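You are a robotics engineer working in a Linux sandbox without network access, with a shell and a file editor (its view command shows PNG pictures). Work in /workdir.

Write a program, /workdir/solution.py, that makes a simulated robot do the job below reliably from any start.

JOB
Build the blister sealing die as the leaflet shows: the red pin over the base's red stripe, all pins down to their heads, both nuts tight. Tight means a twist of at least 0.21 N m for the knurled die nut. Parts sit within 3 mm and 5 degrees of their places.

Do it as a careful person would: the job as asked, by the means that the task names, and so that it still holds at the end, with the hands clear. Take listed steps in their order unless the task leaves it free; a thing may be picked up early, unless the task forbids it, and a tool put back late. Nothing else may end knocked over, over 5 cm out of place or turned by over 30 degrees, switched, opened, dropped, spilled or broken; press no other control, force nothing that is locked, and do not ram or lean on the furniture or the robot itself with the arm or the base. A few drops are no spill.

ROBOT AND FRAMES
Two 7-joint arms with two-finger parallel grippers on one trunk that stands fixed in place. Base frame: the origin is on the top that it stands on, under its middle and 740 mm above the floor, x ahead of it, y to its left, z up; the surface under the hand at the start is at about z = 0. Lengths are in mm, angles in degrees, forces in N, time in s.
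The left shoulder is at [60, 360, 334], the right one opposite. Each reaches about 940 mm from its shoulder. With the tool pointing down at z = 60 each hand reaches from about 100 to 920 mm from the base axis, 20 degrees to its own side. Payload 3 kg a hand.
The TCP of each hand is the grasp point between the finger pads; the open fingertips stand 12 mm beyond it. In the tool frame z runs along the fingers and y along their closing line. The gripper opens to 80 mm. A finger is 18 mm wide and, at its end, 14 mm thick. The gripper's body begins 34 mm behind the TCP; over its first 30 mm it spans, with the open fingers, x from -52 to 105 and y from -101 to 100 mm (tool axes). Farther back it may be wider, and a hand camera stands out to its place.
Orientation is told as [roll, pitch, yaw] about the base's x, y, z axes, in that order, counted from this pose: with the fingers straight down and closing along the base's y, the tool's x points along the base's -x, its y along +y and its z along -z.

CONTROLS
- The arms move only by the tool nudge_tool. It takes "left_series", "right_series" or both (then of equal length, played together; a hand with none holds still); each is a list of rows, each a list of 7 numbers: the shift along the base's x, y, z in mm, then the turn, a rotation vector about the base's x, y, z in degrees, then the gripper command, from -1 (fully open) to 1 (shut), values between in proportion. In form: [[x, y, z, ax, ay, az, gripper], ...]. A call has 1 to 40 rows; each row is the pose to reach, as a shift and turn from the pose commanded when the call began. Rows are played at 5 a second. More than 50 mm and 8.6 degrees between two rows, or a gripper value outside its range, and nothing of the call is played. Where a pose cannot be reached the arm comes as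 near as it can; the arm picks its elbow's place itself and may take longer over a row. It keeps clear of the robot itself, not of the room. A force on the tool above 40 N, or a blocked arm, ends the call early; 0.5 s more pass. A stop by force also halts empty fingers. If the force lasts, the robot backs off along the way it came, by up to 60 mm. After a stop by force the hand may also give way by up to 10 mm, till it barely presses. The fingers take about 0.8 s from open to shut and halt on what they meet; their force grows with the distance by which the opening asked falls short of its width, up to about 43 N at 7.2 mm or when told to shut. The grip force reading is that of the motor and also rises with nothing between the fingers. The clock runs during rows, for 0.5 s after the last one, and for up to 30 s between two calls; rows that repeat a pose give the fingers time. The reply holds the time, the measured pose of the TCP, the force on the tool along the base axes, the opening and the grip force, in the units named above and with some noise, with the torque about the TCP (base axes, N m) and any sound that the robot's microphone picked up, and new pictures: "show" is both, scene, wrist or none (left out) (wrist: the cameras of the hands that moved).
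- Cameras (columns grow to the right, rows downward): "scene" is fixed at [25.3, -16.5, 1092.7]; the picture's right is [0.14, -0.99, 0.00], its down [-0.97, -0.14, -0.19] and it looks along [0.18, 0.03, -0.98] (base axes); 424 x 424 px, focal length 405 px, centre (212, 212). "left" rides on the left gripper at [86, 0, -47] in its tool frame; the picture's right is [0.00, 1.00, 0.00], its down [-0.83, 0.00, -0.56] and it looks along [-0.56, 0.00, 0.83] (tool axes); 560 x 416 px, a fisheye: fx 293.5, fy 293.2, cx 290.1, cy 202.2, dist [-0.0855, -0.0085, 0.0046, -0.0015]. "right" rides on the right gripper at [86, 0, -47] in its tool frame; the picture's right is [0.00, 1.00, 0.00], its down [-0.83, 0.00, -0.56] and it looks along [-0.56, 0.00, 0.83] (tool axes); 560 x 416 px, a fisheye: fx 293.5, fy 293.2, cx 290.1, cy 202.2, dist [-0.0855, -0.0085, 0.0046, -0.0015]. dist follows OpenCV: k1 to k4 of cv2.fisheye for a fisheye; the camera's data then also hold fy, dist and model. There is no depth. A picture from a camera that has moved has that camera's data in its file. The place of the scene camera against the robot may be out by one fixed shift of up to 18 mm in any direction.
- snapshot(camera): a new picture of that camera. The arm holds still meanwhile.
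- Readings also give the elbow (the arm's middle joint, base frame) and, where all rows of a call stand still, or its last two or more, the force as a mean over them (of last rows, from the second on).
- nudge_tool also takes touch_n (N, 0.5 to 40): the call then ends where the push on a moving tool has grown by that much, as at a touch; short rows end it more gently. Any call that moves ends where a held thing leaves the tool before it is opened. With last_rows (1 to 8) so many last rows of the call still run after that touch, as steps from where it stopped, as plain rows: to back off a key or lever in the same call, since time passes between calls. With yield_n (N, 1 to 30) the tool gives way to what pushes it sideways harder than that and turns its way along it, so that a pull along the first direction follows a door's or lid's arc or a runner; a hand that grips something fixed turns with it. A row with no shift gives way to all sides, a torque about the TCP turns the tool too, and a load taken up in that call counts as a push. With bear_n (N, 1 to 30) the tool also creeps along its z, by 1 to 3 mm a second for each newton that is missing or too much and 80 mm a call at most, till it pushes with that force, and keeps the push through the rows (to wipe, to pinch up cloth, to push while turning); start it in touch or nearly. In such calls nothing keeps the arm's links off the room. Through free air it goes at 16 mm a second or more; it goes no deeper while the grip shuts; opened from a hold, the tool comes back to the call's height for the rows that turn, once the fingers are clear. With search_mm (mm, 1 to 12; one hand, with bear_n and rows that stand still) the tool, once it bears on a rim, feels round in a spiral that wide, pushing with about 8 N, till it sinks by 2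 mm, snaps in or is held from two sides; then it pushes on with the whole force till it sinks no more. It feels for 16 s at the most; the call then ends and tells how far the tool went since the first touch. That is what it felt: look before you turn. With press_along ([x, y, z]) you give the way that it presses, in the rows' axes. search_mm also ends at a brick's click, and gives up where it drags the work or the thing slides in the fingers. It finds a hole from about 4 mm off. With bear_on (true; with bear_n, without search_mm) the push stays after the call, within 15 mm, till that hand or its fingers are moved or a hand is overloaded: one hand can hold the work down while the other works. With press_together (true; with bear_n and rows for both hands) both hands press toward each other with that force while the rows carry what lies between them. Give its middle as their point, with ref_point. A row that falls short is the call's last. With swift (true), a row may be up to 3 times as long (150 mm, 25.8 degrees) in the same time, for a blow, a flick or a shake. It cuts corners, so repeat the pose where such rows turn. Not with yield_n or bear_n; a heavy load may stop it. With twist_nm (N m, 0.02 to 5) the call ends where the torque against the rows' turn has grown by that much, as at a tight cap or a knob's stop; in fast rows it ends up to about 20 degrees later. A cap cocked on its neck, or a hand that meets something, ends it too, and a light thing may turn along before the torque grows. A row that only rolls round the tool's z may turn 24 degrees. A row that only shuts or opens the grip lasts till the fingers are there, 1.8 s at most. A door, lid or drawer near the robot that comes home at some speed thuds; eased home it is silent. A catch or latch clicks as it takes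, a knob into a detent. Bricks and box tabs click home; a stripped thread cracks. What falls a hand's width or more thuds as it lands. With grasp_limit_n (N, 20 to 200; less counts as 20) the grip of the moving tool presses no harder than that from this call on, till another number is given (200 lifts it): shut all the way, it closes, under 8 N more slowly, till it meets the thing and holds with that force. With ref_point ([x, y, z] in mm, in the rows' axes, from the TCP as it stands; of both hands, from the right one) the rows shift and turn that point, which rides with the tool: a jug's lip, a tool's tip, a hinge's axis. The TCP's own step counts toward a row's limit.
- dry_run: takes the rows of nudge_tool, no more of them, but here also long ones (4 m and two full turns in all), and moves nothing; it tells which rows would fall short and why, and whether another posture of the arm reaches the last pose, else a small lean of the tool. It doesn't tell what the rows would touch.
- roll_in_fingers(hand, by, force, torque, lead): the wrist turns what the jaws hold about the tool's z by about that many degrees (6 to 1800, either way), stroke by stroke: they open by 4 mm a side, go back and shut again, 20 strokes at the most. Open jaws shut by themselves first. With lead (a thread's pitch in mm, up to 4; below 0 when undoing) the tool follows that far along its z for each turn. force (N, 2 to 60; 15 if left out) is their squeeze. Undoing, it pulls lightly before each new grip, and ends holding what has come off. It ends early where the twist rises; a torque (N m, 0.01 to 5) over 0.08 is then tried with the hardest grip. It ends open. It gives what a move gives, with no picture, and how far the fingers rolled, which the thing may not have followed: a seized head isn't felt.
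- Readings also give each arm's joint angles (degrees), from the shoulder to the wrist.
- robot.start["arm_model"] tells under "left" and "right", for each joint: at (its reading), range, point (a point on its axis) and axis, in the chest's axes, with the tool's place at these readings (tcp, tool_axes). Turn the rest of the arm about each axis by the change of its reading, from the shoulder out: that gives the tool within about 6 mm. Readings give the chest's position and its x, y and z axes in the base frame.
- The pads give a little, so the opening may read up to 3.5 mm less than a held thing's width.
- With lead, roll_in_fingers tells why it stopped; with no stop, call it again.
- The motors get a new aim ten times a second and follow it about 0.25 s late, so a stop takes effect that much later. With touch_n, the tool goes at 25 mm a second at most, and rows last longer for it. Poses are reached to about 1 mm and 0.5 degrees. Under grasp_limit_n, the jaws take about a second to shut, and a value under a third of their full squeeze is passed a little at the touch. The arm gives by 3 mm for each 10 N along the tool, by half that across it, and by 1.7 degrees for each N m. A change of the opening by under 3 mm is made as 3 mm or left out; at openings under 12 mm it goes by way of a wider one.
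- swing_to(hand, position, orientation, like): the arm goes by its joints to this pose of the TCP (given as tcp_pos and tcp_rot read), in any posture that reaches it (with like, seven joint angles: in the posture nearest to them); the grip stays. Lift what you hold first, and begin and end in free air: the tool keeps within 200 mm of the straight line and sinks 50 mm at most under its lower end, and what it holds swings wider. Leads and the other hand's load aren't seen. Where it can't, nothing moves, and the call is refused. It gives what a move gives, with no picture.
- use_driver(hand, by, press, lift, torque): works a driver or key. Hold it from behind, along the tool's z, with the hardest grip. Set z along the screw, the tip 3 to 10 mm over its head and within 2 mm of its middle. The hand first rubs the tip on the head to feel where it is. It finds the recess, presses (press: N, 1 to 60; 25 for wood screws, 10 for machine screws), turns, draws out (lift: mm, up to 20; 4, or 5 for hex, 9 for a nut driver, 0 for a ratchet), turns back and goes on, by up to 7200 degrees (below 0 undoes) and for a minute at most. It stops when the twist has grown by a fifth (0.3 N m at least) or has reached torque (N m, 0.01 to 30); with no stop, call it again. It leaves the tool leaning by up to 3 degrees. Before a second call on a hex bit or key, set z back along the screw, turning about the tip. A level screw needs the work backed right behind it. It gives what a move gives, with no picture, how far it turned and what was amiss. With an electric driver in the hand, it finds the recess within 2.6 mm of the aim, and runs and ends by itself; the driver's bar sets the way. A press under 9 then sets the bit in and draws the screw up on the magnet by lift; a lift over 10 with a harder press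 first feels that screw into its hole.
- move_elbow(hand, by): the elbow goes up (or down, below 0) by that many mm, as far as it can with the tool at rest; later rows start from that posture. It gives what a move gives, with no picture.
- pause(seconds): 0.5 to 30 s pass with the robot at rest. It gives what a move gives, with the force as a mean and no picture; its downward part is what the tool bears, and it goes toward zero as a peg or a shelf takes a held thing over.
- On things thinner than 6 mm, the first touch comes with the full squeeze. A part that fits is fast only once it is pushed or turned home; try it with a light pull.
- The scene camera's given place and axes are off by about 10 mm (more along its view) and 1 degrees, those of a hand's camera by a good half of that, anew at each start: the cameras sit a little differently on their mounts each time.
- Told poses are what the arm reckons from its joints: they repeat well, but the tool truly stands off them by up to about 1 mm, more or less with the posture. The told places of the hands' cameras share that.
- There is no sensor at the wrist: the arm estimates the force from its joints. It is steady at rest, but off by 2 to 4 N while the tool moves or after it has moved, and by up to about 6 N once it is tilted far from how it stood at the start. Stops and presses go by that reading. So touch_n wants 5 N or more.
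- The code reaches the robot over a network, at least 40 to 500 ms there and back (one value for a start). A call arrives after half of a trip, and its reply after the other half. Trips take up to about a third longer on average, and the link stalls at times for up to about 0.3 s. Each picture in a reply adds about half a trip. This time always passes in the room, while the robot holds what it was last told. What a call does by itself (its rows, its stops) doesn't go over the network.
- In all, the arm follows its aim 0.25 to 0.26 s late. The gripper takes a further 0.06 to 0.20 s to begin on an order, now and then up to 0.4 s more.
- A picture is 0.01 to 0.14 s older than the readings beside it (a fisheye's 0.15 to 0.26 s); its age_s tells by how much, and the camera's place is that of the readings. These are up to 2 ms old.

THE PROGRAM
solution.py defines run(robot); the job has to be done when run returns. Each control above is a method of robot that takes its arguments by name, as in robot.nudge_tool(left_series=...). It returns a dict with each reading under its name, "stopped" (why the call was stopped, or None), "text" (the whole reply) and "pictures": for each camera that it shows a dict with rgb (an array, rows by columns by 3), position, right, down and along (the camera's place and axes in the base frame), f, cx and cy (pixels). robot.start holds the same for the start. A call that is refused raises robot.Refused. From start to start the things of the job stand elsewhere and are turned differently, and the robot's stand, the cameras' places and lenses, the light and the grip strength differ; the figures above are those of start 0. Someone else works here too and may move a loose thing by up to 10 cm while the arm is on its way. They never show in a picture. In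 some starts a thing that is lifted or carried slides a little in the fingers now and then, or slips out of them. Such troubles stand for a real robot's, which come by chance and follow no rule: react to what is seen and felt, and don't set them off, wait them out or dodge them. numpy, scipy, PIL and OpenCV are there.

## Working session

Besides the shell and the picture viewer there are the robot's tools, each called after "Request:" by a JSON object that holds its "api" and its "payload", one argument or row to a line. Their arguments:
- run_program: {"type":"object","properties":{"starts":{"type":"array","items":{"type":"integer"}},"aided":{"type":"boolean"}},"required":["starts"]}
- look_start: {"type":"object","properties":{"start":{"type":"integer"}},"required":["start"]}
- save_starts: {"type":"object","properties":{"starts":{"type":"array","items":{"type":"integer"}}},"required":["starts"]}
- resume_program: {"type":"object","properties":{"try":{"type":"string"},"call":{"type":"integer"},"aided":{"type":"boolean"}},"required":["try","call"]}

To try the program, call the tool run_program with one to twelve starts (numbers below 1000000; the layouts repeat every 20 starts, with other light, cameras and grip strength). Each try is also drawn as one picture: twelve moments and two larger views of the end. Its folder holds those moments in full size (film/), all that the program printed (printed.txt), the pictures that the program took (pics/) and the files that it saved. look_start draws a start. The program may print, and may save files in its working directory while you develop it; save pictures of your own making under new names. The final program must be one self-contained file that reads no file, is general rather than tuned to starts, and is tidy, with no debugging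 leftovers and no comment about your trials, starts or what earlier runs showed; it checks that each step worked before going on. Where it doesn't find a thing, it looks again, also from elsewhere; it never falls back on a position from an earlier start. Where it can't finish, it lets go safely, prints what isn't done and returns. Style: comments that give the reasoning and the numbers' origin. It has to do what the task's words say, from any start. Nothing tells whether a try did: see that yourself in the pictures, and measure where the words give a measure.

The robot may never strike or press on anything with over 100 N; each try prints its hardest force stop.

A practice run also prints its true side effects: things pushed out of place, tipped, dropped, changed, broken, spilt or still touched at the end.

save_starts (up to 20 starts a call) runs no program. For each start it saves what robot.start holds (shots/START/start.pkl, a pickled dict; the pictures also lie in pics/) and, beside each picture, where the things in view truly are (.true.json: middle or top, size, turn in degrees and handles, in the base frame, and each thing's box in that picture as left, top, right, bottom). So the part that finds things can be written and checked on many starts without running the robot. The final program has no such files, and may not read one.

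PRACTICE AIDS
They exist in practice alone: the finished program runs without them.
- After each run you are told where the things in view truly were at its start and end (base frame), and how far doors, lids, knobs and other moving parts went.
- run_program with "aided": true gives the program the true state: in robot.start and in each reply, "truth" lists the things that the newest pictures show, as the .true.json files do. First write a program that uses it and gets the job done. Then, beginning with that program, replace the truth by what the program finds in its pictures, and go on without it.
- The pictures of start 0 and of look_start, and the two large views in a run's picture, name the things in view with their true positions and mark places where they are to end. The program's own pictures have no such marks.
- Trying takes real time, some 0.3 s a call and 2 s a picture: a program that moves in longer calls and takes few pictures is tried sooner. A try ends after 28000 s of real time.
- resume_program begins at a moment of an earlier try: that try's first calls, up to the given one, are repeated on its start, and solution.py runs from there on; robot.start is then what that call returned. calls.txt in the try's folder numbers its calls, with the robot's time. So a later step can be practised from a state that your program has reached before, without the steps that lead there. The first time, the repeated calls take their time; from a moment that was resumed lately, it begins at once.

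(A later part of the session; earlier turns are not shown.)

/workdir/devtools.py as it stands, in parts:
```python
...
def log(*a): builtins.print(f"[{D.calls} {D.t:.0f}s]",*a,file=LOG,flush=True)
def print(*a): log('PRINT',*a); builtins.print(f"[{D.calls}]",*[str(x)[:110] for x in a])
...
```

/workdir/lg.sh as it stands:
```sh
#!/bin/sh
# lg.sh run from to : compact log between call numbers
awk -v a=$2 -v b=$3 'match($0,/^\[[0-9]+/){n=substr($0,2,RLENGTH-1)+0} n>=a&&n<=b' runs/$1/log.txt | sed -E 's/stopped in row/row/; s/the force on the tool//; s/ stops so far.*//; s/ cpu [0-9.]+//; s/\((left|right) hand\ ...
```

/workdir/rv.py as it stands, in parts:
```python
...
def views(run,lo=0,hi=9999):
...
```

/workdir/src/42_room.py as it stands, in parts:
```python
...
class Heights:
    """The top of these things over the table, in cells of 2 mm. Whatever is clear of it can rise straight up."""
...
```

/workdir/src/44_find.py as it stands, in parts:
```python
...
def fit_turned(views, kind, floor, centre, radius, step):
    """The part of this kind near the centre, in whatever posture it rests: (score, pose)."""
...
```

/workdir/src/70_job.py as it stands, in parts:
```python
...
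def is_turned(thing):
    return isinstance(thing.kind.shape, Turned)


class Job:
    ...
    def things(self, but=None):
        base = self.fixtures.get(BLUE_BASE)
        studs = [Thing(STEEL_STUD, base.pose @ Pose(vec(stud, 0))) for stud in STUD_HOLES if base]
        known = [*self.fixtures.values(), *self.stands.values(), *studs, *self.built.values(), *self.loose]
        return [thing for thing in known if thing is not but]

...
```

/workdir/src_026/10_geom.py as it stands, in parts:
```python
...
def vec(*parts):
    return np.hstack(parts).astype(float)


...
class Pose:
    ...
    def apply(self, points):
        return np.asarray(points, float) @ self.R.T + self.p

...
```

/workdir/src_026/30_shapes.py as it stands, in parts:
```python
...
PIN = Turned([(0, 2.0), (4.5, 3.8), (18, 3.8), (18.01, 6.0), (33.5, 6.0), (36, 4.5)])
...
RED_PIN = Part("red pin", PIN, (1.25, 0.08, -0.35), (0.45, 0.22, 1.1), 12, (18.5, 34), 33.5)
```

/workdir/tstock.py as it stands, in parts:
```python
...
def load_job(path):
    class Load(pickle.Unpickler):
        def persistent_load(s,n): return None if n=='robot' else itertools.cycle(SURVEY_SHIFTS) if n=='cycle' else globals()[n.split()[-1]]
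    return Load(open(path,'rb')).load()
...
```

```bash
cd /workdir && ./lg.sh 027_start25 318 367 230
```

```text
[318] r 3 [177.8 81.2 60.6] [-0.1 0.2 -179.2] F [-0.9 -2.3 -2.2] w 10.8 
[319] r 2 [177.6 81.2 96.5] [-0.1 0.2 -179.2] F [0.5 -3. -0.8] w 10.8 
[320] r 8 [247.8 -100.2 112. ] [-0.4 35.1 151.4] F [-2.2 -0.2 -1.1] w 10.7 
[321] r 1 [247.5 -99.6 106.5] [-0.4 35. 151.4] F [-2.4 -3.4 -0.8] w 10.7 
[323] fit_held red pin change [16.9 -0.2 8.9] 26.7deg; world [267.7 -110.4 77.5] tilt 26.5 az 152 yaw -30.4 truth [257. -105. 86.] tilt 35 yaw -7.0 ERR [3.6 -1.7 7.6]
[324] r 1 [247.9 -99.5 111.8] [-0.2 35.4 151.6] F [-1.1 -0.7 -1.2] w 10.7 
[325] r 7 [249.5 -94.8 116.7] [-0.3 8.6 106.6] F [0.2 -3.6 0.2] w 10.7 
[326] r 1 [248.9 -94.5 110.7] [-0.3 8.7 106.7] F [-0.3 -1.9 0.1] w 10.7 
[328] fit_held red pin change [-0.2 0. -0.5] 0.2deg; world [251.3 -101.3 75.4] tilt 0.3 yaw -74.9 truth [249. -95. 88.] tilt 8 yaw -55.0 ERR [2.2 -6.3 5.4]
[329] r 1 [248.2 -94.8 102.7] [-0.3 8.7 106.7] F [-0.5 -2.7 0.1] w 10.7 
[330] r 2 [248.5 -94.7 96.3] [-0.3 8.7 106.6] F [-3.3 -3.9 3.8] w 10.7 
[331] r 7 {'touch_n': 6} [249.2 -94.7 96.2] [-0.3 8.7 106.7] F [-1.5 -1.2 -1.1] w 10.8 STOP row 3 touch
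[332] r 3 {'bear_n': 4, 'search_mm': 5, 'press_along': [0, 0, -1]} [248.8 -95.2 87.5] [0.2 8.9 106.8] F [0. -3.7 0.2] w 11.1 STOP row 3 it sank and bears again, or is held from two sides; the commande the right tool went since the
[332] lower red pin ok=False over seat [0.1 -0.7 15.1]
[333] r 4 [248.2 -95.1 120.8] [0.2 8.9 106.8] F [0. -1.7 -1.3] w 11.1 
[334] r 7 [252.4 -94.1 115.5] [0.2 9. 77.3] F [-0.7 -2.1 -2.6] w 11.1 
[335] r 1 [251.5 -94.8 110. ] [0.1 9. 76.8] F [1.3 -2. -2.2] w 11.1 
[337] fit_held red pin change [1. 0.2 0.8] 0.3deg; world [249.7 -102.8 74.2] tilt 0.5 yaw -104.9 truth [251. -97. 88.] tilt 19 yaw -88.0 ERR [-1.2 -5.6 4.2]
[338] r 1 [252.5 -94.1 102.7] [0.2 8.2 76.8] F [0.9 -3.1 0.2] w 11.1 
[339] r 2 [252.5 -94.1 96. ] [0.2 8.2 76.8] F [-0.5 -2.1 -1.5] w 11.1 
[340] r 7 {'touch_n': 6} [252.9 -94.5 87.8] [0.2 8.2 76.8] F [0.8 -2. 1.5] w 11.1 STOP row 7 touch
[341] r 3 {'bear_n': 4, 'search_mm': 5, 'press_along': [0, 0, -1]} [250.5 -96.6 87.6] [-0.2 8.3 76.7] F [-1.2 -2.4 -0.3] w 11.1 STOP row 3 it sank and bears again, or is held from two sides; the commande the right tool went since 
[341] lower red pin ok=False over seat [-2.1 -2.9 14.5]
[342] r 4 [249.4 -96. 120.8] [-0.2 8.4 76.7] F [-0.4 -2.5 -0.2] w 11.1 
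[343] r 6 [255.3 -95.2 116. ] [0.1 8.3 47.2] F [-0.3 -3.4 -0.8] w 11.1 
[344] r 1 [255.5 -95.3 110.6] [0.1 8.4 46.7] F [-0.9 -3.4 0.1] w 11.1 
[346] fit_held red pin change [0.8 -0.4 0.3] 0.6deg; world [249.8 -101.8 74.8] tilt 0.6 yaw -134.8 truth [254. -97. 89.] tilt 20 yaw -119.0 ERR [-4.1 -4.7 3.8]
[347] r 1 [255.7 -94.9 103. ] [0. 8. 46.9] F [-1.1 -2.2 0.2] w 11.1 
[348] r 2 [256.1 -94.8 96.3] [0. 8. 46.9] F [-1.6 -3.5 -0.1] w 11.1 
[349] r 7 {'touch_n': 6} [256.1 -94.6 86.2] [0. 7.9 46.9] F [-0.3 -3.8 1.2] w 11.1 STOP row 7 touch
[350] r 4 {'touch_n': 8} [256.4 -94.6 85.9] [0. 7.9 46.9] F [0. -3.4 0.7] w 11.1 STOP row 3 touch
[351] r 5 {'touch_n': 20} [256.8 -94.5 85.3] [0. 7.9 46.9] F [0.5 -4.1 0.5] w 11.1 STOP row 5 touch
[351] lower red pin ok=False over seat [0.4 0.5 11.9]
[352] r 4 [255.6 -94.3 118.3] [0. 8. 46.9] F [-1. -4. -2.3] w 11.1 
[353] r 19 [243.8 -95.7 116.7] [0.1 7.8 136.8] F [-0.1 -2.1 -1.9] w 11.1 
[354] r 1 [243.8 -95.6 111.6] [0.1 7.8 136.7] F [0.9 -3. -2.3] w 11.1 
[356] fit_held red pin change [5.3 -0.1 -0.8] 9.4deg; world [253.9 -104.6 76.9] tilt 9.4 az 137 yaw -45.0 truth [246. -99. 91.] tilt 28 yaw -28.0 ERR [5.7 -3.6 3.6]
[357] r 1 [243.6 -95.6 115.1] [0.1 7.8 136.7] F [-0.1 -2.6 -2.1] w 11.1 
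[358] r 3 [244.7 -96.3 117.4] [-0.2 -1.3 136.9] F [-1.1 -3.6 -1.3] w 11.1 
[359] r 1 [244.2 -96.2 111.4] [-0.2 -1.3 136.9] F [-0.9 -3.4 -1.4] w 11.1 
[361] fit_held red pin change [0.1 -0.1 -0. ] 0.2deg; world [250.5 -101.3 74.9] tilt 0.5 yaw -44.9 truth [245. -97. 90.] tilt 19 yaw -29.0 ERR [5.3 -4.3 2.9]
[362] r 1 [244.3 -96.1 103.4] [0.1 -1.7 136.8] F [-0.7 -3.1 0.4] w 11.1 
[363] r 2 [244.2 -96.2 97.1] [0.1 -1.7 136.8] F [-0.4 -3.4 0.2] w 11.1 
[364] r 7 {'touch_n': 6} [244.4 -96.1 85. ] [0.1 -1.7 136.8] F [0.1 -2.7 0. ] w 11.1 STOP row 7 touch
[365] r 3 {'touch_n': 8} [244.4 -96.1 85. ] [0.1 -1.7 136.8] F [-1.3 -2.2 0.3] w 11.1 STOP row 2 touch
[366] r 4 {'touch_n': 20} [244.4 -96. 85. ] [0.2 -1.7 136.8] F [-0.9 -1.8 -2.5] w 11.1 STOP row 4 touch
[366] lower red pin ok=False over seat [-0.5 0.5 11.4]
[367] r 4 [244.2 -96.8 118.3] [0.1 -1.7 136.8] F [0.5 -1.7 -1.5] w 11.1 
[367] PRINT the red pin would not go on
[367] STATE recover
```

```bash
cd /workdir && ./lg.sh 027_start25 300 318 230; grep -n "red pin" runs/027_start25/log.txt | head -5 | cut -c1-200; cat sv.py
```

```text
[300] r 3 [206.6 -30.6 93.6] [-0.1 -0.3 119.9] F [0. -2.8 -1.8] w 24.4 
[301] r 1 [206.7 -30.3 119. ] [-0.2 -0.3 119.8] F [-0.6 -1.2 1.4] w 24.4 
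[303] fit_seated brass pin n=1 0.39 off [0.8 -0.9 0.8] tilt 0.5 truth [207. -30. 55.] tilt 0 yaw 21.0 ERR [0.5 -0.6 0.9]
[303] STATE next_action
[304] within_reach PLAN red pin at [173.1 82.9 -0.3] tilt 0.0 yaw 0.0 -> right cost 0.4+0.3 grasp [173.1 82.9 33.2] rpy [0. 10. -180.] place [250.8 -101.4 70.5] rpy [0. 10. 120.3] short 0.0 
[305] r 11 [172.9 83.4 148.5] [-0.2 10. 179.7] F [-0.4 -2.1 0.6] w 80.0 
[308] r 2 [173.4 82.7 92.7] [-0.1 10. 179.7] F [-1.7 -3. 1.1] w 80.0 
[309] r 1 [173.1 82.4 77.9] [-0.1 10. 179.7] F [0.5 -1.4 0.8] w 80.0 
[312] within_reach PLAN red pin at [162.5 81.4 13.1] tilt 35.0 az 1 yaw -1.1 -> right cost -0.6+1.6 grasp [177.6 81.7 40.6] rpy [0. 0. -178.8] place [247.8 -99.8 68.2] rpy [0. 35. 152.2] short 2.6 
[313] r 2 [177.8 81.4 85.5] [-0.1 0.2 -179.2] F [-1.2 -2.5 -3.2] w 23.7 
[314] r 1 {'grasp_limit_n': 200} [177.8 81.4 85.5] [-0.1 0.2 -179.2] F [-1.2 -2.7 -3. ] w 23.7 
[315] r 1 [177.7 81.7 72. ] [-0.1 0.2 -179.2] F [-0.3 -2.1 1.4] w 23.7 
[316] r 8 {'touch_n': 7} [177.6 81.5 40.9] [-0.1 0.2 -179.2] F [-0.1 -3.3 -0.4] w 23.7 
[317] r 1 {'grasp_limit_n': 200} [177.5 81.5 40.8] [-0.1 0.2 -179.2] F [-0.3 -3.5 -0.2] w 10.8 
[318] r 3 [177.8 81.2 60.6] [-0.1 0.2 -179.2] F [-0.9 -2.3 -2.2] w 10.8 
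35:[76 103s] find_turned red pin 0.70@[173  83  18]/0 cpu 0.4
42:      red pin [173.1  82.9  -0.3] tilt 0.0 yaw 0.0
254:[304 418s] within_reach PLAN red pin at [173.1  82.9  -0.3] tilt 0.0 yaw 0.0 -> right cost 0.4+0.3 grasp [173.1  82.9  33.2] rpy [   0.   10. -180.] place [ 250.8 -101.4   70.5] rpy [  0.   10.  1
258:[312 425s] within_reach PLAN red pin at [162.5  81.4  13.1] tilt 35.0 az 1 yaw -1.1 -> right cost -0.6+1.6 grasp [177.6  81.7  40.6] rpy [   0.     0.  -178.8] place [247.8 -99.8  68.2] rpy [  0. 
268:[323 439s] fit_held red pin change [16.9 -0.2  8.9] 26.7deg; world [ 267.7 -110.4   77.5] tilt 26.5 az 152 yaw -30.4 truth [ 257. -105.   86.] tilt 35 yaw -7.0 ERR [ 3.6 -1.7  7.6] cpu 0.1
# sv.py run lo hi x y z [size]: crops of views round a point
from rv import *
import sys
run,lo,hi=sys.argv[1],int(sys.argv[2]),int(sys.argv[3]); p=vec([float(x) for x in sys.argv[4:7]]); size=int(sys.argv[7]) if len(sys.argv)>7 else 100
V=[v for v in views(run,lo,hi) if v.sees(v.project(p[None]))[0]]
V=sorted(V,key=lambda v:-vantage(v,p))[:8]
ims=[]
for v in V:
    im=crop(v,p,size,300); cv2.putText(im,str(v.meta['call']),(4,14),0,0.5,(255,255,0),1); ims.append(im)
while len(ims)%4: ims.append(np.zeros_like(ims[0]))
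Image.fromarray(np.vstack([np.hstack(ims[i:i+4]) for i in range(0,len(ims),4)])).save('v/a.png')
for t in truth_of(V):
    if length(vec(t['centre'])-p)<80: print(t['name'],t['centre'],t.get('tilt'),t['yaw'],t['size'])
```

```bash
cd /workdir && python sv.py 027_start25 305 311 173 83 18 120 && cat > /tmp/t.py <<'E'
import sys; sys.path.insert(0,'/workdir')
from tstock import *
import dev
V=views('027_start25',305,311); j=load_job('runs/027_start25/state_next_action_303.pkl')
floor=Heights([o for o in j.things() if not is_turned(o)])
_s=scored_fit
def sf(v,k,p,sp,**o):
    r=_s(v,k,p,sp,**o); print(f'{r[0]:.2f}',r[1].apply(PIN.middle),f'{r[1].tilt:.0f}',sp); return r
dev.scored_fit=sf
print(fit_turned(V,RED_PIN,floor,vec(173,83,18),24,1.5)[0])
E
python /tmp/t.py
```

```text
red stop pin [174.0, 82.0, 18.0] 0 22.0 [12.0, 12.0, 36.0]
die spacer [250.0, 88.0, 26.0] 0 -119.0 [21.0, 21.0, 28.0]
0.42 [175.07  81.79  18.02] 0 (3, 3, 0.7, 0, 0, 0)
0.30 [179.75  81.67  29.47] 0 (3, 3, 0.7, 0, 0, 0)
0.31 [171.8   81.42  17.74] 180 (3, 3, 0.7, 0, 0, 8)
0.33 [173.94  81.74  30.28] 180 (3, 3, 0.7, 0, 0, 8)
0.22 [161.87  81.55  18.4 ] 90 (3, 3, 0.7, 0, 0, 8)
0.36 [170.02  81.32  15.97] 177 (3, 3, 2, 12, 12, 12)
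0.65 [172.85  81.57  27.87] 35 (3, 3, 2, 12, 12, 12)
0.60 [169.26  81.54  20.03] 27 (3, 3, 2, 12, 12, 12)
0.5518662092665509
```

View /workdir/v/a.png

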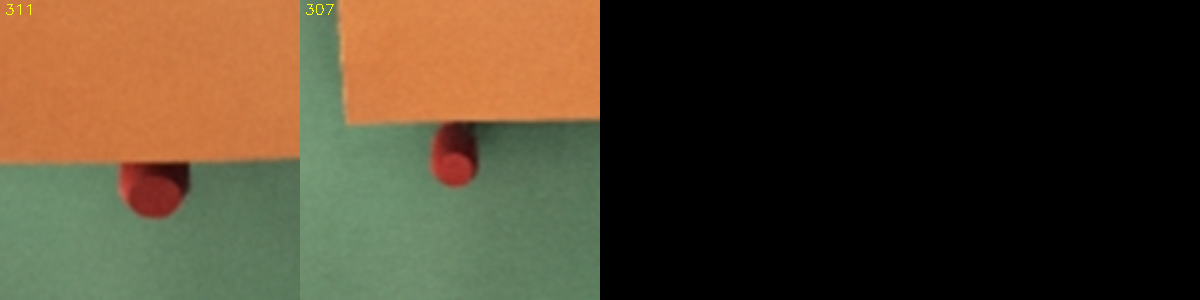

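```bash
cd /workdir && ./lg.sh 027_start27 150 168 260; echo; ./lg.sh 027_start35 238 262 260; grep -h "went since" runs/027_start27/log.txt runs/027_start35/log.txt | sed 's/.*went since/went since/' | cut -c1-200
```

```text
[150] r 1 {'grasp_limit_n': 200} [317.7 255.3 71. ] [0.1 -0.1 89.8] F [0.2 0. 1.2] w 49.0 
[151] r 1 [317.8 255.5 57.9] [0.1 -0.1 89.9] F [0.2 -0.6 1. ] w 49.0 
[152] r 8 {'touch_n': 7} [318. 255.3 26.1] [0.1 -0.1 89.8] F [0.6 -0.4 0.8] w 49.0 
[153] r 1 {'grasp_limit_n': 200} [317.9 255.3 26.3] [0.1 -0.1 89.9] F [0.1 -0.9 2.1] w 36.7 
[154] r 3 [318.1 255.1 46.3] [-0.1 -0.1 89.9] F [0.1 -0.9 -5. ] w 36.7 
[155] r 2 [318.2 254.9 77.1] [0.1 0. 89.8] F [-0.2 0.7 -2.8] w 36.7 
[156] r 10 [337.2 -78.3 102.7] [0.1 0. 89.8] F [1.1 -0.5 -3. ] w 36.7 
[157] r 1 [337.4 -79.1 96.1] [0.1 0. 89.8] F [0.6 -0.2 -1.9] w 36.7 
[159] fit_held cavity plate change [0.2 -0.1 -0.2] 0.2deg; world [299.9 -79.4 96.4] tilt 0.3 yaw -90.1 truth [300. -80. 96.] tilt 0 yaw -90.0 ERR [-0.1 0.6 0.4]
[160] r 1 [337.5 -78.8 88.1] [-0.1 0. 89.8] F [-0.1 -0.3 -2.3] w 36.7 
[161] r 2 [337. -78.3 81.4] [-0.1 0. 89.7] F [-0.1 -0.4 -1.9] w 36.7 
[162] r 7 {'touch_n': 6} [337.4 -78.9 75.1] [-0.1 0. 89.7] F [0.5 0.7 -3.5] w 36.7 STOP row 5 touch
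[163] r 3 {'bear_n': 4, 'search_mm': 5, 'press_along': [0, 0, -1]} [338.1 -79.3 50.2] [0.6 0. 90.1] F [-0.2 0.8 -3.3] w 36.7 STOP row 3 passed its limit at 40 N (the readings are the right tool went since the first touch: [0.1, -0.6, 0.0] |
[164] r 1 {'touch_n': 8} [338.3 -79.7 52.7] [0.6 0. 90. ] F [-0.3 1.4 -4.4] w 36.7 
[164] lower cavity plate ok=True over seat [0.9 -0.4 2.7]
[165] r 1 {'grasp_limit_n': 200} [338.2 -79.6 52.7] [0.6 0. 90. ] F [-0.4 1. -0.8] w 48.7 
[166] r 3 [337.6 -80.5 72.7] [0.6 0.1 90. ] F [0.2 -0.1 -1. ] w 48.7 
[167] r 1 [338.1 -80.2 98.3] [0.6 0. 90. ] F [1.5 0.3 -0.3] w 48.7 

[238] r 2 [267.2 205.9 78.3] [-0.8 0.1 90.2] F [1.1 -1.1 1. ] w 80.0 
[239] r 1 [267.9 205.7 72.2] [-0.8 0.1 90.2] F [1.2 -1.1 1.2] w 80.0 
[241] fit_plate cavity plate 0.68 [230. 205.3 26.2] tilt 0.1 yaw -90.1 truth [230. 205. 26.] tilt 0 yaw -90.0 ERR [-0. 0.3 0.2]
[242] within_reach PLAN cavity plate at [230. 205.3 26.2] tilt 0.1 yaw -90.1 -> right cost -0.6+0.3 grasp [267.5 205.3 26.7] rpy [-0. 0. 89.9] place [288.4 -129.9 50.2] rpy [0. 0.1 89.8] short 0.0 
[243] r 1 [266.5 205.9 72.2] [0. 0.1 90.2] F [1. -0.6 0.7] w 49.0 
[244] r 1 {'grasp_limit_n': 200} [266.5 205.9 72.3] [0. 0.1 90.2] F [0.9 -0.6 0.7] w 49.0 
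[245] r 1 [267.6 205.9 58.6] [0. 0.1 90.2] F [0.8 -0.9 1.2] w 49.0 
[246] r 8 {'touch_n': 7} [267.1 205.8 27.6] [0. 0.1 90.2] F [1.9 0. 1.1] w 49.0 
[247] r 1 {'grasp_limit_n': 200} [267.2 205.6 27.3] [0. 0. 90.2] F [2.1 -1.4 4.8] w 36.8 
[248] r 3 [267. 205. 46.7] [0.1 0.1 90.3] F [0.2 0. -2.3] w 36.8 
[249] r 2 [267.5 205.1 77.4] [0.2 0.2 90.2] F [-0.2 0.6 -3.3] w 36.8 
[250] r 10 [287.3 -128.7 102.4] [0. 0.2 89.9] F [-1.2 -0.4 -4.6] w 36.8 
[251] r 1 [287.9 -128.9 96.5] [0. 0.2 89.9] F [-1.6 0. -4. ] w 36.8 
[253] fit_held cavity plate change [0.2 0.2 -0.3] 0.1deg; world [250.1 -129.3 95.8] tilt 0.0 yaw -90.2 truth [250. -129. 96.] tilt 0 yaw -90.0 ERR [0.1 -0.3 -0.2]
[254] r 1 [288.1 -128.5 89. ] [-0.1 0.2 89.9] F [-1.2 0.3 -4.4] w 36.8 
[255] r 2 [288. -128.9 82.2] [0. 0.2 89.9] F [-1.5 1.7 -4.2] w 36.8 
[256] r 7 {'touch_n': 6} [288.5 -129.5 76.3] [0.2 0.2 90. ] F [-1. 0.7 -4.5] w 36.8 STOP row 6 touch
[257] r 3 {'bear_n': 4, 'search_mm': 5, 'press_along': [0, 0, -1]} [288.1 -130.4 48.2] [6.8 0. 90.2] F [1.7 0.4 -2.2] w 36.8 STOP row 3 passed its limit at 54 N (the readings are the right tool went since the first touch: [-0.6, -1.0, -2.3] |
[258] r 2 {'touch_n': 8} [288. -130.2 52.7] [6.8 0. 90.1] F [2.1 0.5 -2.1] w 36.8 
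[258] lower cavity plate ok=True over seat [-0.4 -1. 6.6]
[259] r 1 {'grasp_limit_n': 200} [288. -130.3 52.6] [6.8 0. 90.1] F [1.3 -0.1 1.2] w 48.7 
[260] r 3 [290. -130.1 73.4] [6.8 0. 90.1] F [0.5 -0.6 0.8] w 48.7 
[261] r 1 [289.9 -129.9 98.7] [6.9 -0.2 90.2] F [0.1 0.3 0.9] w 48.7 
went since the first touch: [0.1, -0.6, 0.0] | stops so far: 1, the hardest at 40 N
went since the first touch: [-0.6, -1.0, -2.3] | stops so far: 1, the hardest at 54 N
```

```bash
cd /workdir && awk 'match($0,/^\[[0-9]+/){n=substr($0,2,RLENGTH-1)+0} (n>=176&&n<=185)||(n>=241&&n<=248)||(n>=304&&n<=318)' runs/027_start21/log.txt | sed 's/head pan.*//' | grep -v "^      " | cut -c1-300
```

```text
[176 268s]   dry left hand would fall short: row 9, 11, 12, 13, 14, 15, 16 (row 9: the arm would meet the other arm; short by 12.0 mm and 1.0 degrees; another posture of the arm reaches t
[177 268s]   dry left hand would fall short: row 11, 12, 13, 14, 15, 16 (row 11: the arm would meet the robot's body; short by 73.0 mm and 0.0 degrees; another posture of the arm reaches 
[178 268s]   dry left hand would fall short: row 9, 11, 12, 13, 14, 15, 16 (row 9: the arm would meet the other arm; short by 34.0 mm and 2.0 degrees; another posture of the arm reaches t
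[179 268s]   dry left hand would fall short: row 9 (row 9: the arm would meet the other arm; short by 25.0 mm and 2.0 degrees; another posture of the arm reaches the last pose)
[179 268s] within_reach PLAN gasket at [ 229.3 -415.1   21.5] tilt 1.1 yaw -90.1 -> left cost 4.0+0.1 grasp [ 266.6 -445.2   28.2] rpy [  1.2 -15.  -90.4] place [ 287.1 -110.1   62.3] rpy [  0.  -15.2 -90.2] short 0.0  cpu 0.1
[180 275s]      nudge l 20  [582.8 199.7 308.9] [  0.4  -6.8 -41.1] F [-2.4  1.5 -0.8] Tz 0.01 w 80.0 q -6,-2,23,126,4,50,-27  
[181 280s]      nudge l 20  [ 380.2 -281.7  174.9] [  1.1 -13.5 -80.4] F [-1.   0.2 -1. ] Tz 0.0 w 80.0 q 34,39,33,97,-27,38,-2  
[182 282s]      nudge l 5  [ 249.1 -378.4  143. ] [  1.4 -14.9 -90.7] F [-1.   0.5 -1.5] Tz -0.01 w 80.0 q 30,72,69,82,-74,59,16  
[185 285s]      nudge l 3  [ 254.1 -400.5  119.8] [  1.3 -15.  -90.7] F [-0.8  1.  -1.5] Tz -0.07 w 80.0 q 31,89,84,73,-93,70,15  left hand out of reach, approached as far as the arm can: row 2 (row 2: the arm would meet the robot's body; short by 33.0 mm and 0.0 degrees)
[185 285s] PRINT the left arm was held up: out of reach
[185 285s] STATE recover
[241 368s]   dry left hand would fall short: row 9, 11, 12, 13, 14, 15, 16 (row 9: the arm would meet the other arm; short by 37.0 mm and 3.0 degrees; another posture of the arm reaches t
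[242 368s]   dry left hand would fall short: row 9 (row 9: the arm would meet the other arm; short by 25.0 mm and 2.0 degrees; another posture of the arm reaches the last pose)
[242 368s] within_reach PLAN gasket at [ 228.9 -415.3   21.4] tilt 0.6 yaw -90.1 -> left cost 8.8+0.1 grasp [ 266.3 -445.3   27.6] rpy [  0.6 -15.  -90.3] place [ 287.1 -110.1   62.3] rpy [ -0.  -15.3 -90.2] short 0.0  cpu 0.1
[243 376s]      nudge l 20  [581.6 198.9 308.2] [  0.1  -6.6 -40.7] F [-1.5  0.1 -0.4] Tz 0.0 w 80.0 q -7,-2,24,126,4,50,-27  
[244 380s]      nudge l 20  [ 378.5 -281.9  174.7] [  0.6 -13.3 -79.7] F [-1.4 -0.5 -0.2] Tz -0.1 w 80.0 q 35,39,33,97,-26,38,-2  
[245 383s]      nudge l 5  [ 247.7 -377.9  142.9] [  0.4 -15.  -90.2] F [0.3 0.1 0.2] Tz -0.02 w 80.0 q 30,71,68,82,-71,58,16  
[248 386s]      nudge l 3  [ 254.6 -402.5  117.6] [  0.3 -14.9 -90.2] F [-0.7  0.4 -0.6] Tz -0.04 w 80.0 q 34,79,71,72,-78,61,14  left hand out of reach, approached as far as the arm can: row 2 (row 2: the arm would meet the robot's body; short by 30.0 mm and 0.0 degrees)
[248 386s] PRINT the left arm was held up: out of reach
[248 386s] STATE recover
[304 469s]   dry left hand would fall short: row 9 (row 9: the arm would meet the other arm; short by 19.0 mm and 1.0 degrees; another posture of the arm reaches the last pose)
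[304 469s] within_reach PLAN gasket at [ 229.3 -414.9   22.5] tilt 0.8 yaw -90.0 -> left cost 11.7+0.1 grasp [ 280.8 -429.9   28.8] rpy [  0.6 -10.  -90.1] place [287.2 -95.   62.3] rpy [  0.  -10.6 -90.2] short 0.0  cpu 0.1
[305 477s]      nudge l 20  [580.4 195.7 308.4] [  0.1  -4.6 -41.9] F [-1.3  1.7 -0.9] Tz -0.13 w 80.0 q -7,-1,24,124,3,52,-27  
[306 482s]      nudge l 20  [ 390.3 -263.5  176.2] [  0.6  -8.4 -79.5] F [-2.3 -1.8 -0.8] Tz 0.05 w 80.0 q 33,39,34,96,-26,45,-3  
[307 484s]      nudge l 5  [ 260.9 -362.9  143.9] [  0.4  -9.8 -90. ] F [-0.7 -1.1 -1.3] Tz -0.02 w 80.0 q 31,68,65,81,-65,61,13  
[310 487s]      nudge l 3  [ 280.9 -429.5   79.9] [  0.1  -9.7 -89.9] F [-2.2  0.6 -0.1] Tz 0.02 w 80.0 q 46,88,74,48,-78,70,3  
[311 488s]      nudge l 1  [ 280.2 -430.2   74.1] [  0.3  -9.9 -90. ] F [ 0.8  0.5 -1.3] Tz 0.04 w 80.0 q 47,88,73,47,-78,69,3  
[313 489s] fit_plate gasket 0.95 [ 229.9 -415.3   22.5] tilt 0.2 yaw -90.1 truth [ 230.  -415.    21.5] tilt 0 yaw -90.0 ERR [-0.1 -0.3  1. ] cpu 0.2
[314 489s] within_reach PLAN gasket at [ 229.9 -415.3   22.5] tilt 0.2 yaw -90.1 -> left cost 10.9+0.1 grasp [ 281.3 -430.5   28.6] rpy [  0.1 -10.  -90.2] place [287.2 -95.2  62.3] rpy [ -0.   -9.9 -90.2] short 0.0  cpu 0.1
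[315 492s]      nudge l 1  [ 280.1 -430.2   74.3] [  0.3  -9.9 -90. ] F [ 0.8  0.4 -1.3] Tz 0.04 w 77.0 q 47,88,73,47,-78,69,3  
[316 492s]      nudge l 1 {'grasp_limit_n': 200} [ 280.1 -430.2   74.3] [  0.3  -9.9 -90. ] F [ 0.7  0.6 -1.5] Tz 0.04 w 77.0 q 47,88,73,47,-78,69,3  
[317 493s]      nudge l 1  [ 280.8 -430.7   61.4] [  0.3  -9.9 -90. ] F [-1.6 -0.6 -1.2] Tz 0.08 w 77.0 q 48,88,69,46,-74,67,2  
[318 495s]      nudge l 8 {'touch_n': 7} [ 280.8 -430.2   28.8] [  0.3  -9.9 -90. ] F [-2.7  0.3 -1.2] Tz 0.22 w 77.0 q 50,91,67,42,-74,64,0  
```

```bash
cd /workdir && cat > tgask.py <<'E'
import glob,re,sys
rows=[]
for f in sorted(glob.glob('runs/0[1-9][0-9]_start*/log.txt')):
    if f<'runs/'+sys.argv[1]: continue
    txt=open(f).read()
    for blk in txt.split('STATE next_action')[1:]:
        blk=blk.split('STATE recover')[0]
        P=re.findall(r'PLAN gasket at \[\s*([-\d.]+)\s+([-\d.]+)\s+([-\d.]+)\].*?-> (\w+) cost ([-\d.]+).*?grasp \[\s*([-\d.]+)\s+([-\d.]+)\s+([-\d.]+)\] rpy \[\s*([-\d.]+)\s+([-\d.]+)\s+([-\d.]+)\]',blk)
        if not P or float(P[0][2])>25: continue
        p=P[-1]; pr=re.findall(r'PRINT (.*)',blk); nd=len(re.findall(r'  dry ',blk))
        q=re.findall(r"'touch_n': 7\}.*? q ([-\d,]+)",blk)
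        rows.append((round(float(p[0])/50)*50,round(float(p[1])/5)*5,f.split('/')[1][:3]+'_'+f.split('/')[1][9:],p[3][0],p[4],f"dx {float(p[5])-float(p[0]):.0f} dy {float(p[6])-float(p[1]):.0f} pitch {float(p[9]):.0f} yaw {float(p[10]):.0f}",f'dry{nd}',q[0] if q else '',pr[0][4:30] if pr else ''))
for r in sorted(rows): print(*r)
E
python tgask.py 019
```

```text
250 -465 019_13 l 0.7 dx 38 dy 0 pitch -20 yaw -90 dry1 55,91,59,38,-65,51,-1 
250 -465 019_15 l 0.7 dx 38 dy 0 pitch -20 yaw -90 dry1 54,94,67,36,-73,53,-1 gasket slipped out of the 
250 -465 026_10 l 1.6 dx 37 dy -0 pitch -20 yaw -91 dry1 56,93,63,36,-69,53,-2 gasket was not gripped
250 -465 026_10 l 11.7 dx 52 dy 30 pitch -30 yaw -90 dry6 56,70,25,68,-27,18,-8 
250 -465 026_10 l 6.6 dx 37 dy -0 pitch -30 yaw -91 dry5  left arm was held up: out 
250 -465 026_13 l 0.7 dx 38 dy 0 pitch -20 yaw -90 dry0 55,91,59,37,-64,51,-2 gasket slipped out of the 
250 -465 026_8 l 1.3 dx 37 dy 0 pitch -20 yaw -90 dry0 56,90,56,38,-62,50,-2 
250 -465 027_32 l 0.7 dx 37 dy 0 pitch -20 yaw -90 dry1 56,90,57,38,-61,50,-2 
250 -465 027_35 l 0.7 dx 37 dy -0 pitch -20 yaw -90 dry1 55,96,71,34,-77,55,-2 
250 -415 019_1 l 4.0 dx 37 dy -30 pitch -15 yaw -90 dry4  left arm was held up: out 
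250 -415 019_1 l 8.1 dx 37 dy -30 pitch -15 yaw -90 dry6 50,90,63,45,-71,57,2 gasket slipped out of the 
250 -415 026_6 l 0.1 dx 38 dy -0 pitch -15 yaw -91 dry0 56,71,27,60,-28,40,-9 
250 -415 027_21 l 10.9 dx 51 dy -15 pitch -10 yaw -90 dry5 50,91,67,42,-74,64,0 
250 -415 027_21 l 4.0 dx 37 dy -30 pitch -15 yaw -90 dry4  left arm was held up: out 
250 -415 027_21 l 8.8 dx 37 dy -30 pitch -15 yaw -90 dry6  left arm was held up: out 
250 -365 019_5 l 2.8 dx 38 dy 30 pitch -15 yaw -90 dry4 40,61,37,90,-51,32,10 
250 -365 026_2 l 2.6 dx 38 dy 30 pitch -15 yaw -90 dry2 50,55,25,92,-32,26,1 
250 -350 026_6 l -0.4 dx 38 dy -1 pitch -5 yaw -91 dry0 50,63,28,74,-32,46,-6 gasket slipped out of the 
300 -465 019_14 r 0.6 dx 38 dy -0 pitch -15 yaw 90 dry0 18,14,-34,164,71,24,-174 
300 -465 019_18 r 0.6 dx 38 dy -0 pitch -15 yaw 90 dry0 -26,11,8,166,58,15,-166 
300 -465 026_11 l 0.9 dx 37 dy -0 pitch -25 yaw -90 dry0 57,88,42,35,-41,41,-12 
300 -465 026_11 r 0.6 dx 38 dy -0 pitch -15 yaw 90 dry0 -14,11,-3,165,62,17,-168 gasket slipped out of the 
300 -465 027_34 r 0.6 dx 38 dy -0 pitch -15 yaw 90 dry0 -29,11,10,166,57,15,-165 
300 -465 027_38 r 0.6 dx 38 dy -0 pitch -15 yaw 90 dry0 -17,11,-1,165,60,17,-168 
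300 -415 019_7 l 0.1 dx 38 dy 0 pitch -15 yaw -90 dry0 55,73,27,57,-28,42,-10 
300 -415 026_6 l 0.1 dx 38 dy -0 pitch -15 yaw -90 dry0 50,76,39,56,-42,45,-5 gasket slipped out of the 
300 -415 026_6 l 0.1 dx 38 dy -0 pitch -15 yaw -90 dry0 55,72,27,58,-28,41,-10 
300 -415 026_6 l 0.1 dx 38 dy 0 pitch -15 yaw -90 dry0 55,72,27,57,-28,42,-10 
300 -415 026_6 l 1.0 dx 38 dy 0 pitch -15 yaw -90 dry0 56,72,26,58,-27,41,-10 
300 -415 026_9 l 1.1 dx 38 dy 0 pitch -15 yaw -90 dry0 55,72,26,58,-28,41,-10 
300 -415 027_27 l 0.1 dx 38 dy -0 pitch -15 yaw -90 dry0 56,72,26,58,-28,41,-9 
300 -415 027_39 l 0.2 dx 38 dy 0 pitch -15 yaw -90 dry0 55,73,27,57,-29,42,-9 
300 -365 026_16 l -0.3 dx 38 dy -0 pitch -5 yaw -90 dry0 51,66,28,67,-32,50,-6 gasket slipped out of the 
300 -365 026_16 l -0.3 dx 38 dy 0 pitch -5 yaw -90 dry0 51,66,28,68,-32,49,-6 
300 -315 019_4 l -0.5 dx 38 dy -0 pitch 0 yaw -90 dry0 47,60,30,79,-34,50,-4 gasket slipped out of the 
300 -315 022_4 l -0.5 dx 38 dy 0 pitch 0 yaw -90 dry0 47,60,30,79,-34,50,-4 
300 -315 026_17 l -0.5 dx 38 dy -0 pitch 0 yaw -91 dry0 47,60,29,79,-34,50,-4 
300 -315 026_17 l -0.5 dx 38 dy -0 pitch 0 yaw -91 dry0 47,60,29,79,-34,50,-5 gasket slipped out of the 
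300 -315 026_3 l -0.5 dx 38 dy -0 pitch 0 yaw -90 dry0 47,60,29,78,-34,50,-5 gasket slipped out of the 
300 -315 026_3 l -0.5 dx 38 dy -0 pitch 0 yaw -90 dry0 47,60,29,79,-33,50,-5 gasket slipped out of the 
300 -315 026_3 l -0.5 dx 38 dy -0 pitch 0 yaw -90 dry0 47,60,29,79,-34,49,-4 
300 -315 026_3 l -0.5 dx 38 dy -0 pitch 0 yaw -90 dry0 47,60,29,79,-34,50,-4 
300 -315 027_20 l -0.5 dx 38 dy 0 pitch 0 yaw -90 dry0 47,60,29,78,-33,50,-4 
300 -315 027_24 l -0.5 dx 38 dy -0 pitch 0 yaw -90 dry0 47,60,29,79,-34,50,-5 
300 -315 027_24 l -0.5 dx 38 dy -0 pitch 0 yaw -91 dry0 46,60,30,79,-34,50,-4 gasket slipped out of the 
```

```bash
cd /workdir && python - <<'E'
import glob,re
for f in sorted(glob.glob('runs/0[12][0-9]_start*/log.txt')):
    if f<'runs/017': continue
    L=open(f).read().split('\n')
    for i,l in enumerate(L):
        if 'search_mm' in l:
            z=lambda s:re.search(r'\} \[\s*([-\d.]+)\s+([-\d.]+)\s+([-\d.]+)',s)
            a,b=z(L[i-1]),z(l); lo=next((x for x in L[i:i+6] if 'lower' in x),'').split('lower')[-1][:24]
            fh=next((x for x in L[i::-1] if 'fit_held' in x),''); e=re.search(r'ERR (\[.*?\])',fh)
            print(f.split('/')[1],l.split()[0],lo,'z',a and a[3],'->',b[3],'dxy',a and (round(float(b[1])-float(a[1]),1),round(float(b[2])-float(a[2]),1)),'since',(re.search(r'first touch: (\[.*?\])',l) or [0,''])[1],'40N' if 'passed its limit' in l else '',e and e[1])
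E
```

```text
017_start11 [130  spacer ok=True over sea z 91. -> 42.3 dxy (-0.1, 0.1) since [-0.3, 0.0, -48.5]  [ 0.3 -0.1  1.3]
017_start19 [182  spacer ok=True over sea z 90.5 -> 50.8 dxy (0.0, -0.8) since   [-0.3 -0.9  0.6]
017_start8 [126  spacer ok=True over sea z 92.2 -> 43.9 dxy (1.7, -1.0) since [0.6, -0.3, -46.9]  [ 0.1 -1.1  0.9]
017_start8 [161  cavity plate ok=True ov z 76.7 -> 59.4 dxy (-2.4, -1.6) since [-3.9, -3.0, -13.0]  [-0.3 -0.2 -0.2]
017_start8 [242  gasket ok=True over sea z 74.7 -> 62.9 dxy (0.2, -1.7) since [0.8, -1.8, -1.7]  [-0.6 -0.4  0.1]
019_start1 [164  cavity plate ok=True ov z 77.1 -> 50.3 dxy (1.2, -1.8) since [0.6, -1.3, -24.7]  [0.  0.2 0.8]
019_start12 [193  spacer ok=True over sea z 91.4 -> 42.9 dxy (-1.0, -2.0) since [-0.6, -1.5, -48.0]  [-0.3 -0.1  1. ]
019_start14 [102  spacer ok=True over sea z 90.9 -> 42.7 dxy (-0.3, 0.1) since [0.0, -0.6, -48.3]  [-0.2 -0.5  1. ]
019_start14 [162  cavity plate ok=True ov z 76.4 -> 50.7 dxy (1.0, -0.9) since [0.1, -0.9, -0.1]  [-0.4  0.5  1. ]
019_start4 [160  cavity plate ok=True ov z 76. -> 51.2 dxy (0.6, -0.5) since [0.1, -0.5, -12.8]  [-0.1 -0.1  0.4]
019_start7 [370  nut ok=True over seat [ z 86.6 -> 85.7 dxy (-0.2, 0.4) since [-0.2, 0.1, -0.7]  [ 0.5 -0.1  1. ]
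022_start4 [262  cavity plate ok=True ov z 83. -> 57.4 dxy (0.4, -1.8) since [-0.1, -2.3, -25.7]  [-0.7 -0.5  0.7]
022_start4 [561  nut ok=True over seat [ z 84.1 -> 82. dxy (1.4, -2.2) since [1.2, -2.1, -2.0]  [ 1.4 -0.5  1.9]
026_start10 [699  gasket ok=True over sea z 79.1 -> 64.9 dxy (0.9, 0.7) since [0.4, 0.4, -13.3]  [0.2 1.3 1.3]
026_start11 [132  spacer ok=True over sea z 90.3 -> 53.8 dxy (-0.4, -0.2) since   [-0.6  0.4  0.7]
026_start17 [902  nut ok=True over seat [ z 81.9 -> 79.6 dxy (2.0, -0.6) since [2.1, -0.9, -2.2]  [ 0.2 -1.6  0.3]
026_start2 [104  spacer ok=True over sea z 89.9 -> 41.9 dxy (1.8, -0.7) since [2.0, -0.5, -48.2]  [ 0.4 -0.4  0.4]
026_start2 [174  cavity plate ok=True ov z 75.7 -> 50.7 dxy (-0.2, -0.5) since [-0.4, -0.9, -24.3] 40N [ 0.6 -0.2 -0.2]
026_start2 [870  nut ok=True over seat [ z 82.2 -> 80. dxy (2.4, -1.2) since [2.3, -1.0, -2.1]  [-1.   0.6  1. ]
026_start6 [1134  cavity plate ok=True ov z 81.1 -> 54.5 dxy (-0.2, -1.3) since [-0.4, -1.1, -25.2]  [-0.4  0.1  0.7]
026_start6 [3085  cavity plate ok=True ov z 77.2 -> 50.6 dxy (-1.1, -2.2) since [-1.3, -2.3, -25.6]  [-0.1  0.1  0.8]
026_start9 [553  cavity plate ok=True ov z 76.2 -> 50.7 dxy (-0.6, -1.6) since [-0.4, -1.6, -25.0]  [1.  0.6 0. ]
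027_start20 [130  spacer ok=True over sea z 89.9 -> 45.2 dxy (0.1, 0.0) since   [-0.6 -0.   0.1]
027_start25 [332  red pin ok=False over s z 96.2 -> 87.5 dxy (-0.4, -0.5) since [-0.1, -0.5, -8.6]  [ 2.2 -6.3  5.4]
027_start25 [341  red pin ok=False over s z 87.8 -> 87.6 dxy (-2.4, -2.1) since [-2.2, -2.2, -0.1]  [-1.2 -5.6  4.2]
027_start27 [163  cavity plate ok=True ov z 75.1 -> 50.2 dxy (0.7, -0.4) since [0.1, -0.6, 0.0] 40N [-0.1  0.6  0.4]
027_start32 [127  spacer ok=True over sea z 92.9 -> 51.5 dxy (0.2, -1.1) since   [ 0.3 -0.8  2.1]
027_start32 [223  cavity plate ok=True ov z 76. -> 48.2 dxy (0.4, -1.2) since [0.1, -2.3, -26.6]  [ 0.2 -0.3  0.3]
027_start32 [258  gasket ok=True over sea z 78.8 -> 64.2 dxy (1.8, -0.3) since [0.8, -0.6, -1.0]  [-0.4 -0.5  0.1]
027_start34 [103  spacer ok=True over sea z 90.8 -> 40.2 dxy (-1.2, -1.1) since [-1.2, -1.0, -50.4]  [ 0.  -0.8  1.5]
027_start35 [185  spacer ok=True over sea z 90.6 -> 50.1 dxy (-0.2, 0.0) since   [-0.  -0.4 -0.3]
027_start35 [257  cavity plate ok=True ov z 76.3 -> 48.2 dxy (-0.4, -0.9) since [-0.6, -1.0, -2.3] 40N [ 0.1 -0.3 -0.2]
027_start39 [286  gasket ok=True over sea z 76.9 -> 63.6 dxy (-0.6, -0.2) since [-0.9, -0.7, -13.5]  [ 1.2 -0.3  0.6]
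```

```bash
cd /workdir && ./lg.sh 027_start21 468 500 230 | grep -v "^ "; echo; ./lg.sh 027_start39 425 462 230 | grep -v "^ "
```

```text
[468] within_reach PLAN nut at [369.6 -314. 4.6] tilt 0.0 yaw 0.0 -> left cost 0.2+0.1 grasp [369.6 -314. 20.6] rpy [0. 0. -150.] place [249.3 -198. 80.3] rpy [0. 0. -45.2] short 0.0 
[469] l 8 [339.7 -250.7 135. ] [-0.3 0.1 -150.2] F [-0.1 -0.3 -1.6] w 79.6 
[472] l 3 [369.5 -313.6 77.3] [-0.3 0.1 -150. ] F [-1.1 1.7 -0.6] w 79.6 
[473] l 1 [370.1 -313.6 64.9] [-0.1 0.2 -150. ] F [-2.1 1.3 -1.2] w 79.6 
[476] within_reach PLAN nut at [369.4 -314.4 5.6] tilt 0.0 yaw 0.0 -> left cost -0.2+0.4 grasp [369.4 -314.4 21.6] rpy [0. 10. -150.] place [249.3 -198. 80.3] rpy [0. 10. -45.2] short 0.0 
[477] l 2 [369.6 -313.8 66.6] [0.1 10.1 -149.9] F [-1.2 1.2 -2. ] w 41.6 
[478] l 1 {'grasp_limit_n': 200} [369.6 -313.7 66.6] [0. 10.1 -149.9] F [-1.3 1.3 -1.9] w 41.6 
[479] l 1 [369.9 -314.2 53.9] [0.1 10.1 -149.9] F [-0.6 0.1 -2.7] w 41.6 
[480] l 8 {'touch_n': 7} [369.5 -314.2 21.3] [0.1 10.1 -149.9] F [-2.2 1.2 -1.4] w 41.6 
[481] l 1 {'grasp_limit_n': 20} [369.6 -314.2 21.2] [0.1 10.1 -149.9] F [-2.2 1.3 -1.4] w 28.8 
[482] l 3 [369.2 -313.8 41. ] [0. 10. -149.9] F [-0.3 0.3 -3.8] w 28.8 
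[483] l 2 [369.3 -314.1 79.9] [0. 10.1 -149.9] F [0.3 0.1 -3.2] w 28.7 
[484] l 20 [268.3 -209.9 106.7] [-0.1 10.2 -62.6] F [-1.4 0.6 -1.6] w 28.6 
[485] l 4 [249.2 -197.5 109.8] [0. 10.1 -45.1] F [-0.6 -0.7 -2.3] w 28.6 
[486] l 1 [249.3 -197.3 102.8] [-0.1 10.2 -45.2] F [-2.1 0.9 -1.2] w 28.6 
[488] fit_held nut change [-1.9 -0.5 9.5] 2.3deg; world [249.2 -198. 77.2] tilt 2.2 yaw 104.7 truth [249. -196. 84.] tilt 1 yaw 15.0 ERR [0. -1.8 1.2]
[488] PRINT the nut sits badly in the fingers
[488] STATE recover
[489] l 1 [249.1 -197.4 116.9] [-0.1 10.1 -45.2] F [0. 0.9 -4.2] w 28.6 
[490] l 20 [501.9 213. 195.2] [-0.1 11.9 -77.6] F [-2.5 -0.4 -0.6] w 28.6 
[491] l 9 [498.7 363.9 90. ] [-0.1 12.7 -89.9] F [-1. 0. -0.6] w 28.6 
[492] l 2 [498.4 364.1 45.3] [0.1 12.4 -89.8] F [-1.6 0.7 -1.3] w 28.6 
[494] fit_held nut change [-0.4 0. 0. ] 0.0deg; world [497.9 364.3 19.7] tilt 0.0 yaw 60.1 truth [498. 365. 27.] tilt 1 yaw -30.0 ERR [-0.1 -0.7 0.7]
[495] l 1 [498.8 364.1 36.9] [0. 12.4 -89.9] F [-1.9 -0.1 -1.3] w 28.6 
[496] l 2 [498.6 364. 30.3] [0.1 12.4 -89.8] F [-2.2 0.3 -1.5] w 28.6 
[497] l 3 {'touch_n': 6} [498.3 364.5 26.4] [0. 12.4 -89.8] F [0.1 -1.3 0.4] w 28.6 STOP row 3 touch
[497] lower nut ok=True over seat [-0.2 0.7 1.1]
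[498] l 1 {'grasp_limit_n': 200} [498.3 364.5 26.3] [0. 12.4 -89.8] F [0.5 -1.5 0.3] w 42.5 
[499] l 3 [498.5 364.8 46.3] [0.1 12.4 -89.8] F [-1.1 -0.7 -2.9] w 42.5 
[500] l 1 [498.5 364.1 71.6] [0. 12.4 -89.8] F [-0.1 1.2 -1.7] w 42.5 

[425] r 8 {'touch_n': 7} [403.3 -364.1 19.9] [0.1 0. -30. ] F [-0.8 -0.9 0.6] w 41.8 
[426] r 1 {'grasp_limit_n': 20} [403.2 -364.1 19.9] [0.1 0. -29.9] F [-0.8 -0.9 0.8] w 29.0 
[427] r 3 [403. -364.3 39.4] [0.1 0. -30. ] F [-0.4 0.2 -0.7] w 29.0 
[428] r 2 [402.5 -363.6 81.9] [0.1 0. -30. ] F [-0.5 0.5 -1.2] w 29.0 
[429] r 20 [402.3 -125.5 115.2] [-0.1 0. 93.5] F [-1.1 -0.1 -0.2] w 29.0 
[430] r 14 [299.9 38. 108.4] [-0.3 0. -179.9] F [0.1 -0.5 -0.7] w 29.0 
[431] r 1 [299.7 37.8 103.5] [-0.1 0.1 -180. ] F [-0.4 -1.5 -0.6] w 29.0 
[433] fit_held nut change [-0.1 -0.1 -0.2] 0.5deg; world [300.3 37.9 87.3] tilt 0.4 yaw -150.1 truth [302. 38. 96.] tilt 0 yaw 124.0 ERR [-1.6 -0.1 -0.7]
[434] r 1 [299.6 37.9 95.3] [-0.2 0.6 -180. ] F [-0.2 -1.2 -0.7] w 29.0 
[435] r 2 [299.5 37.8 88.8] [-0.2 0.5 -179.9] F [-0.3 -0.3 -0.3] w 29.0 
[436] r 8 {'touch_n': 6} [300.1 38.2 80.6] [-0.1 0.6 -179.9] F [0. 0.2 -1.7] w 29.0 STOP row 8 touch
[437] r 20 {'bear_n': 3} [302.1 38.7 73.7] [-0.1 0.8 29.8] F [-4.6 -1.5 -0.1] w 29.0 
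[438] r 6 {'touch_n': 7} [303. 38.7 79.3] [-0.1 0.7 30. ] F [-1.3 -0.4 -1.7] w 29.0 
[438] lower nut ok=False over seat [2.4 -0.2 -0.9]
[439] r 2 [302.9 39. 96.5] [-0.1 0.7 30. ] F [-0.5 -0.4 -0.6] w 29.0 
[440] r 1 [302.4 38.8 107.2] [-0.1 0.7 30. ] F [-0.4 -1.2 -1.6] w 29.0 
[441] r 20 [301.8 37.6 107.5] [0. 0.4 120.2] F [-0.7 -0.7 -0.7] w 29.0 
[442] r 10 [299.6 39. 107.2] [0.3 0.2 165.3] F [-0.7 -0.4 -1.4] w 29.0 
[443] r 1 [299.8 38.6 102.3] [0.3 0.2 165.2] F [0. -0.8 -1.3] w 29.0 
[445] fit_held nut change [-0.3 -0.5 -6.4] 15.1deg; world [300.2 39. 92.3] tilt 15.4 az -14 yaw -164.1 truth [304. 38. 100.] tilt 14 yaw 105.0 ERR [-1.7 0.5 0. ]
[445] PRINT the nut sits badly in the fingers
[445] STATE recover
[446] r 20 {'touch_n': 6} [300. 38.5 73.4] [0.3 0.2 165.2] F [-0.5 -0.7 -0.2] w 29.0 STOP row 9 touch
[447] r 1 {'grasp_limit_n': 200} [299.9 38.5 73.4] [0.3 0.2 165.2] F [-0.5 -0.7 0.3] w 42.0 
[448] r 3 [299.8 38.5 93.5] [0.3 0.2 165.2] F [-1.1 0.3 0.3] w 42.0 
[449] r 1 [299.8 38. 118.3] [0.3 0.3 165.2] F [-0.2 -0.7 0.2] w 42.0 
[451] r 20 [365.4 -78.6 151.3] [0.2 15.6 62. ] F [0.2 -0.5 0.2] w 80.0 
[452] r 12 [351.5 -79.7 170.3] [0.3 24.8 0.4] F [-0.3 -0.7 0. ] w 80.0 
[456] r 14 [303.5 -83.2 190.2] [0.3 9.6 -54.6] F [0. -0.8 -0.9] w 80.0 
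[460] r 11 [303.6 -79.2 130.5] [0. -0.1 0.3] F [-0.7 -0.8 0.1] w 80.0 
```

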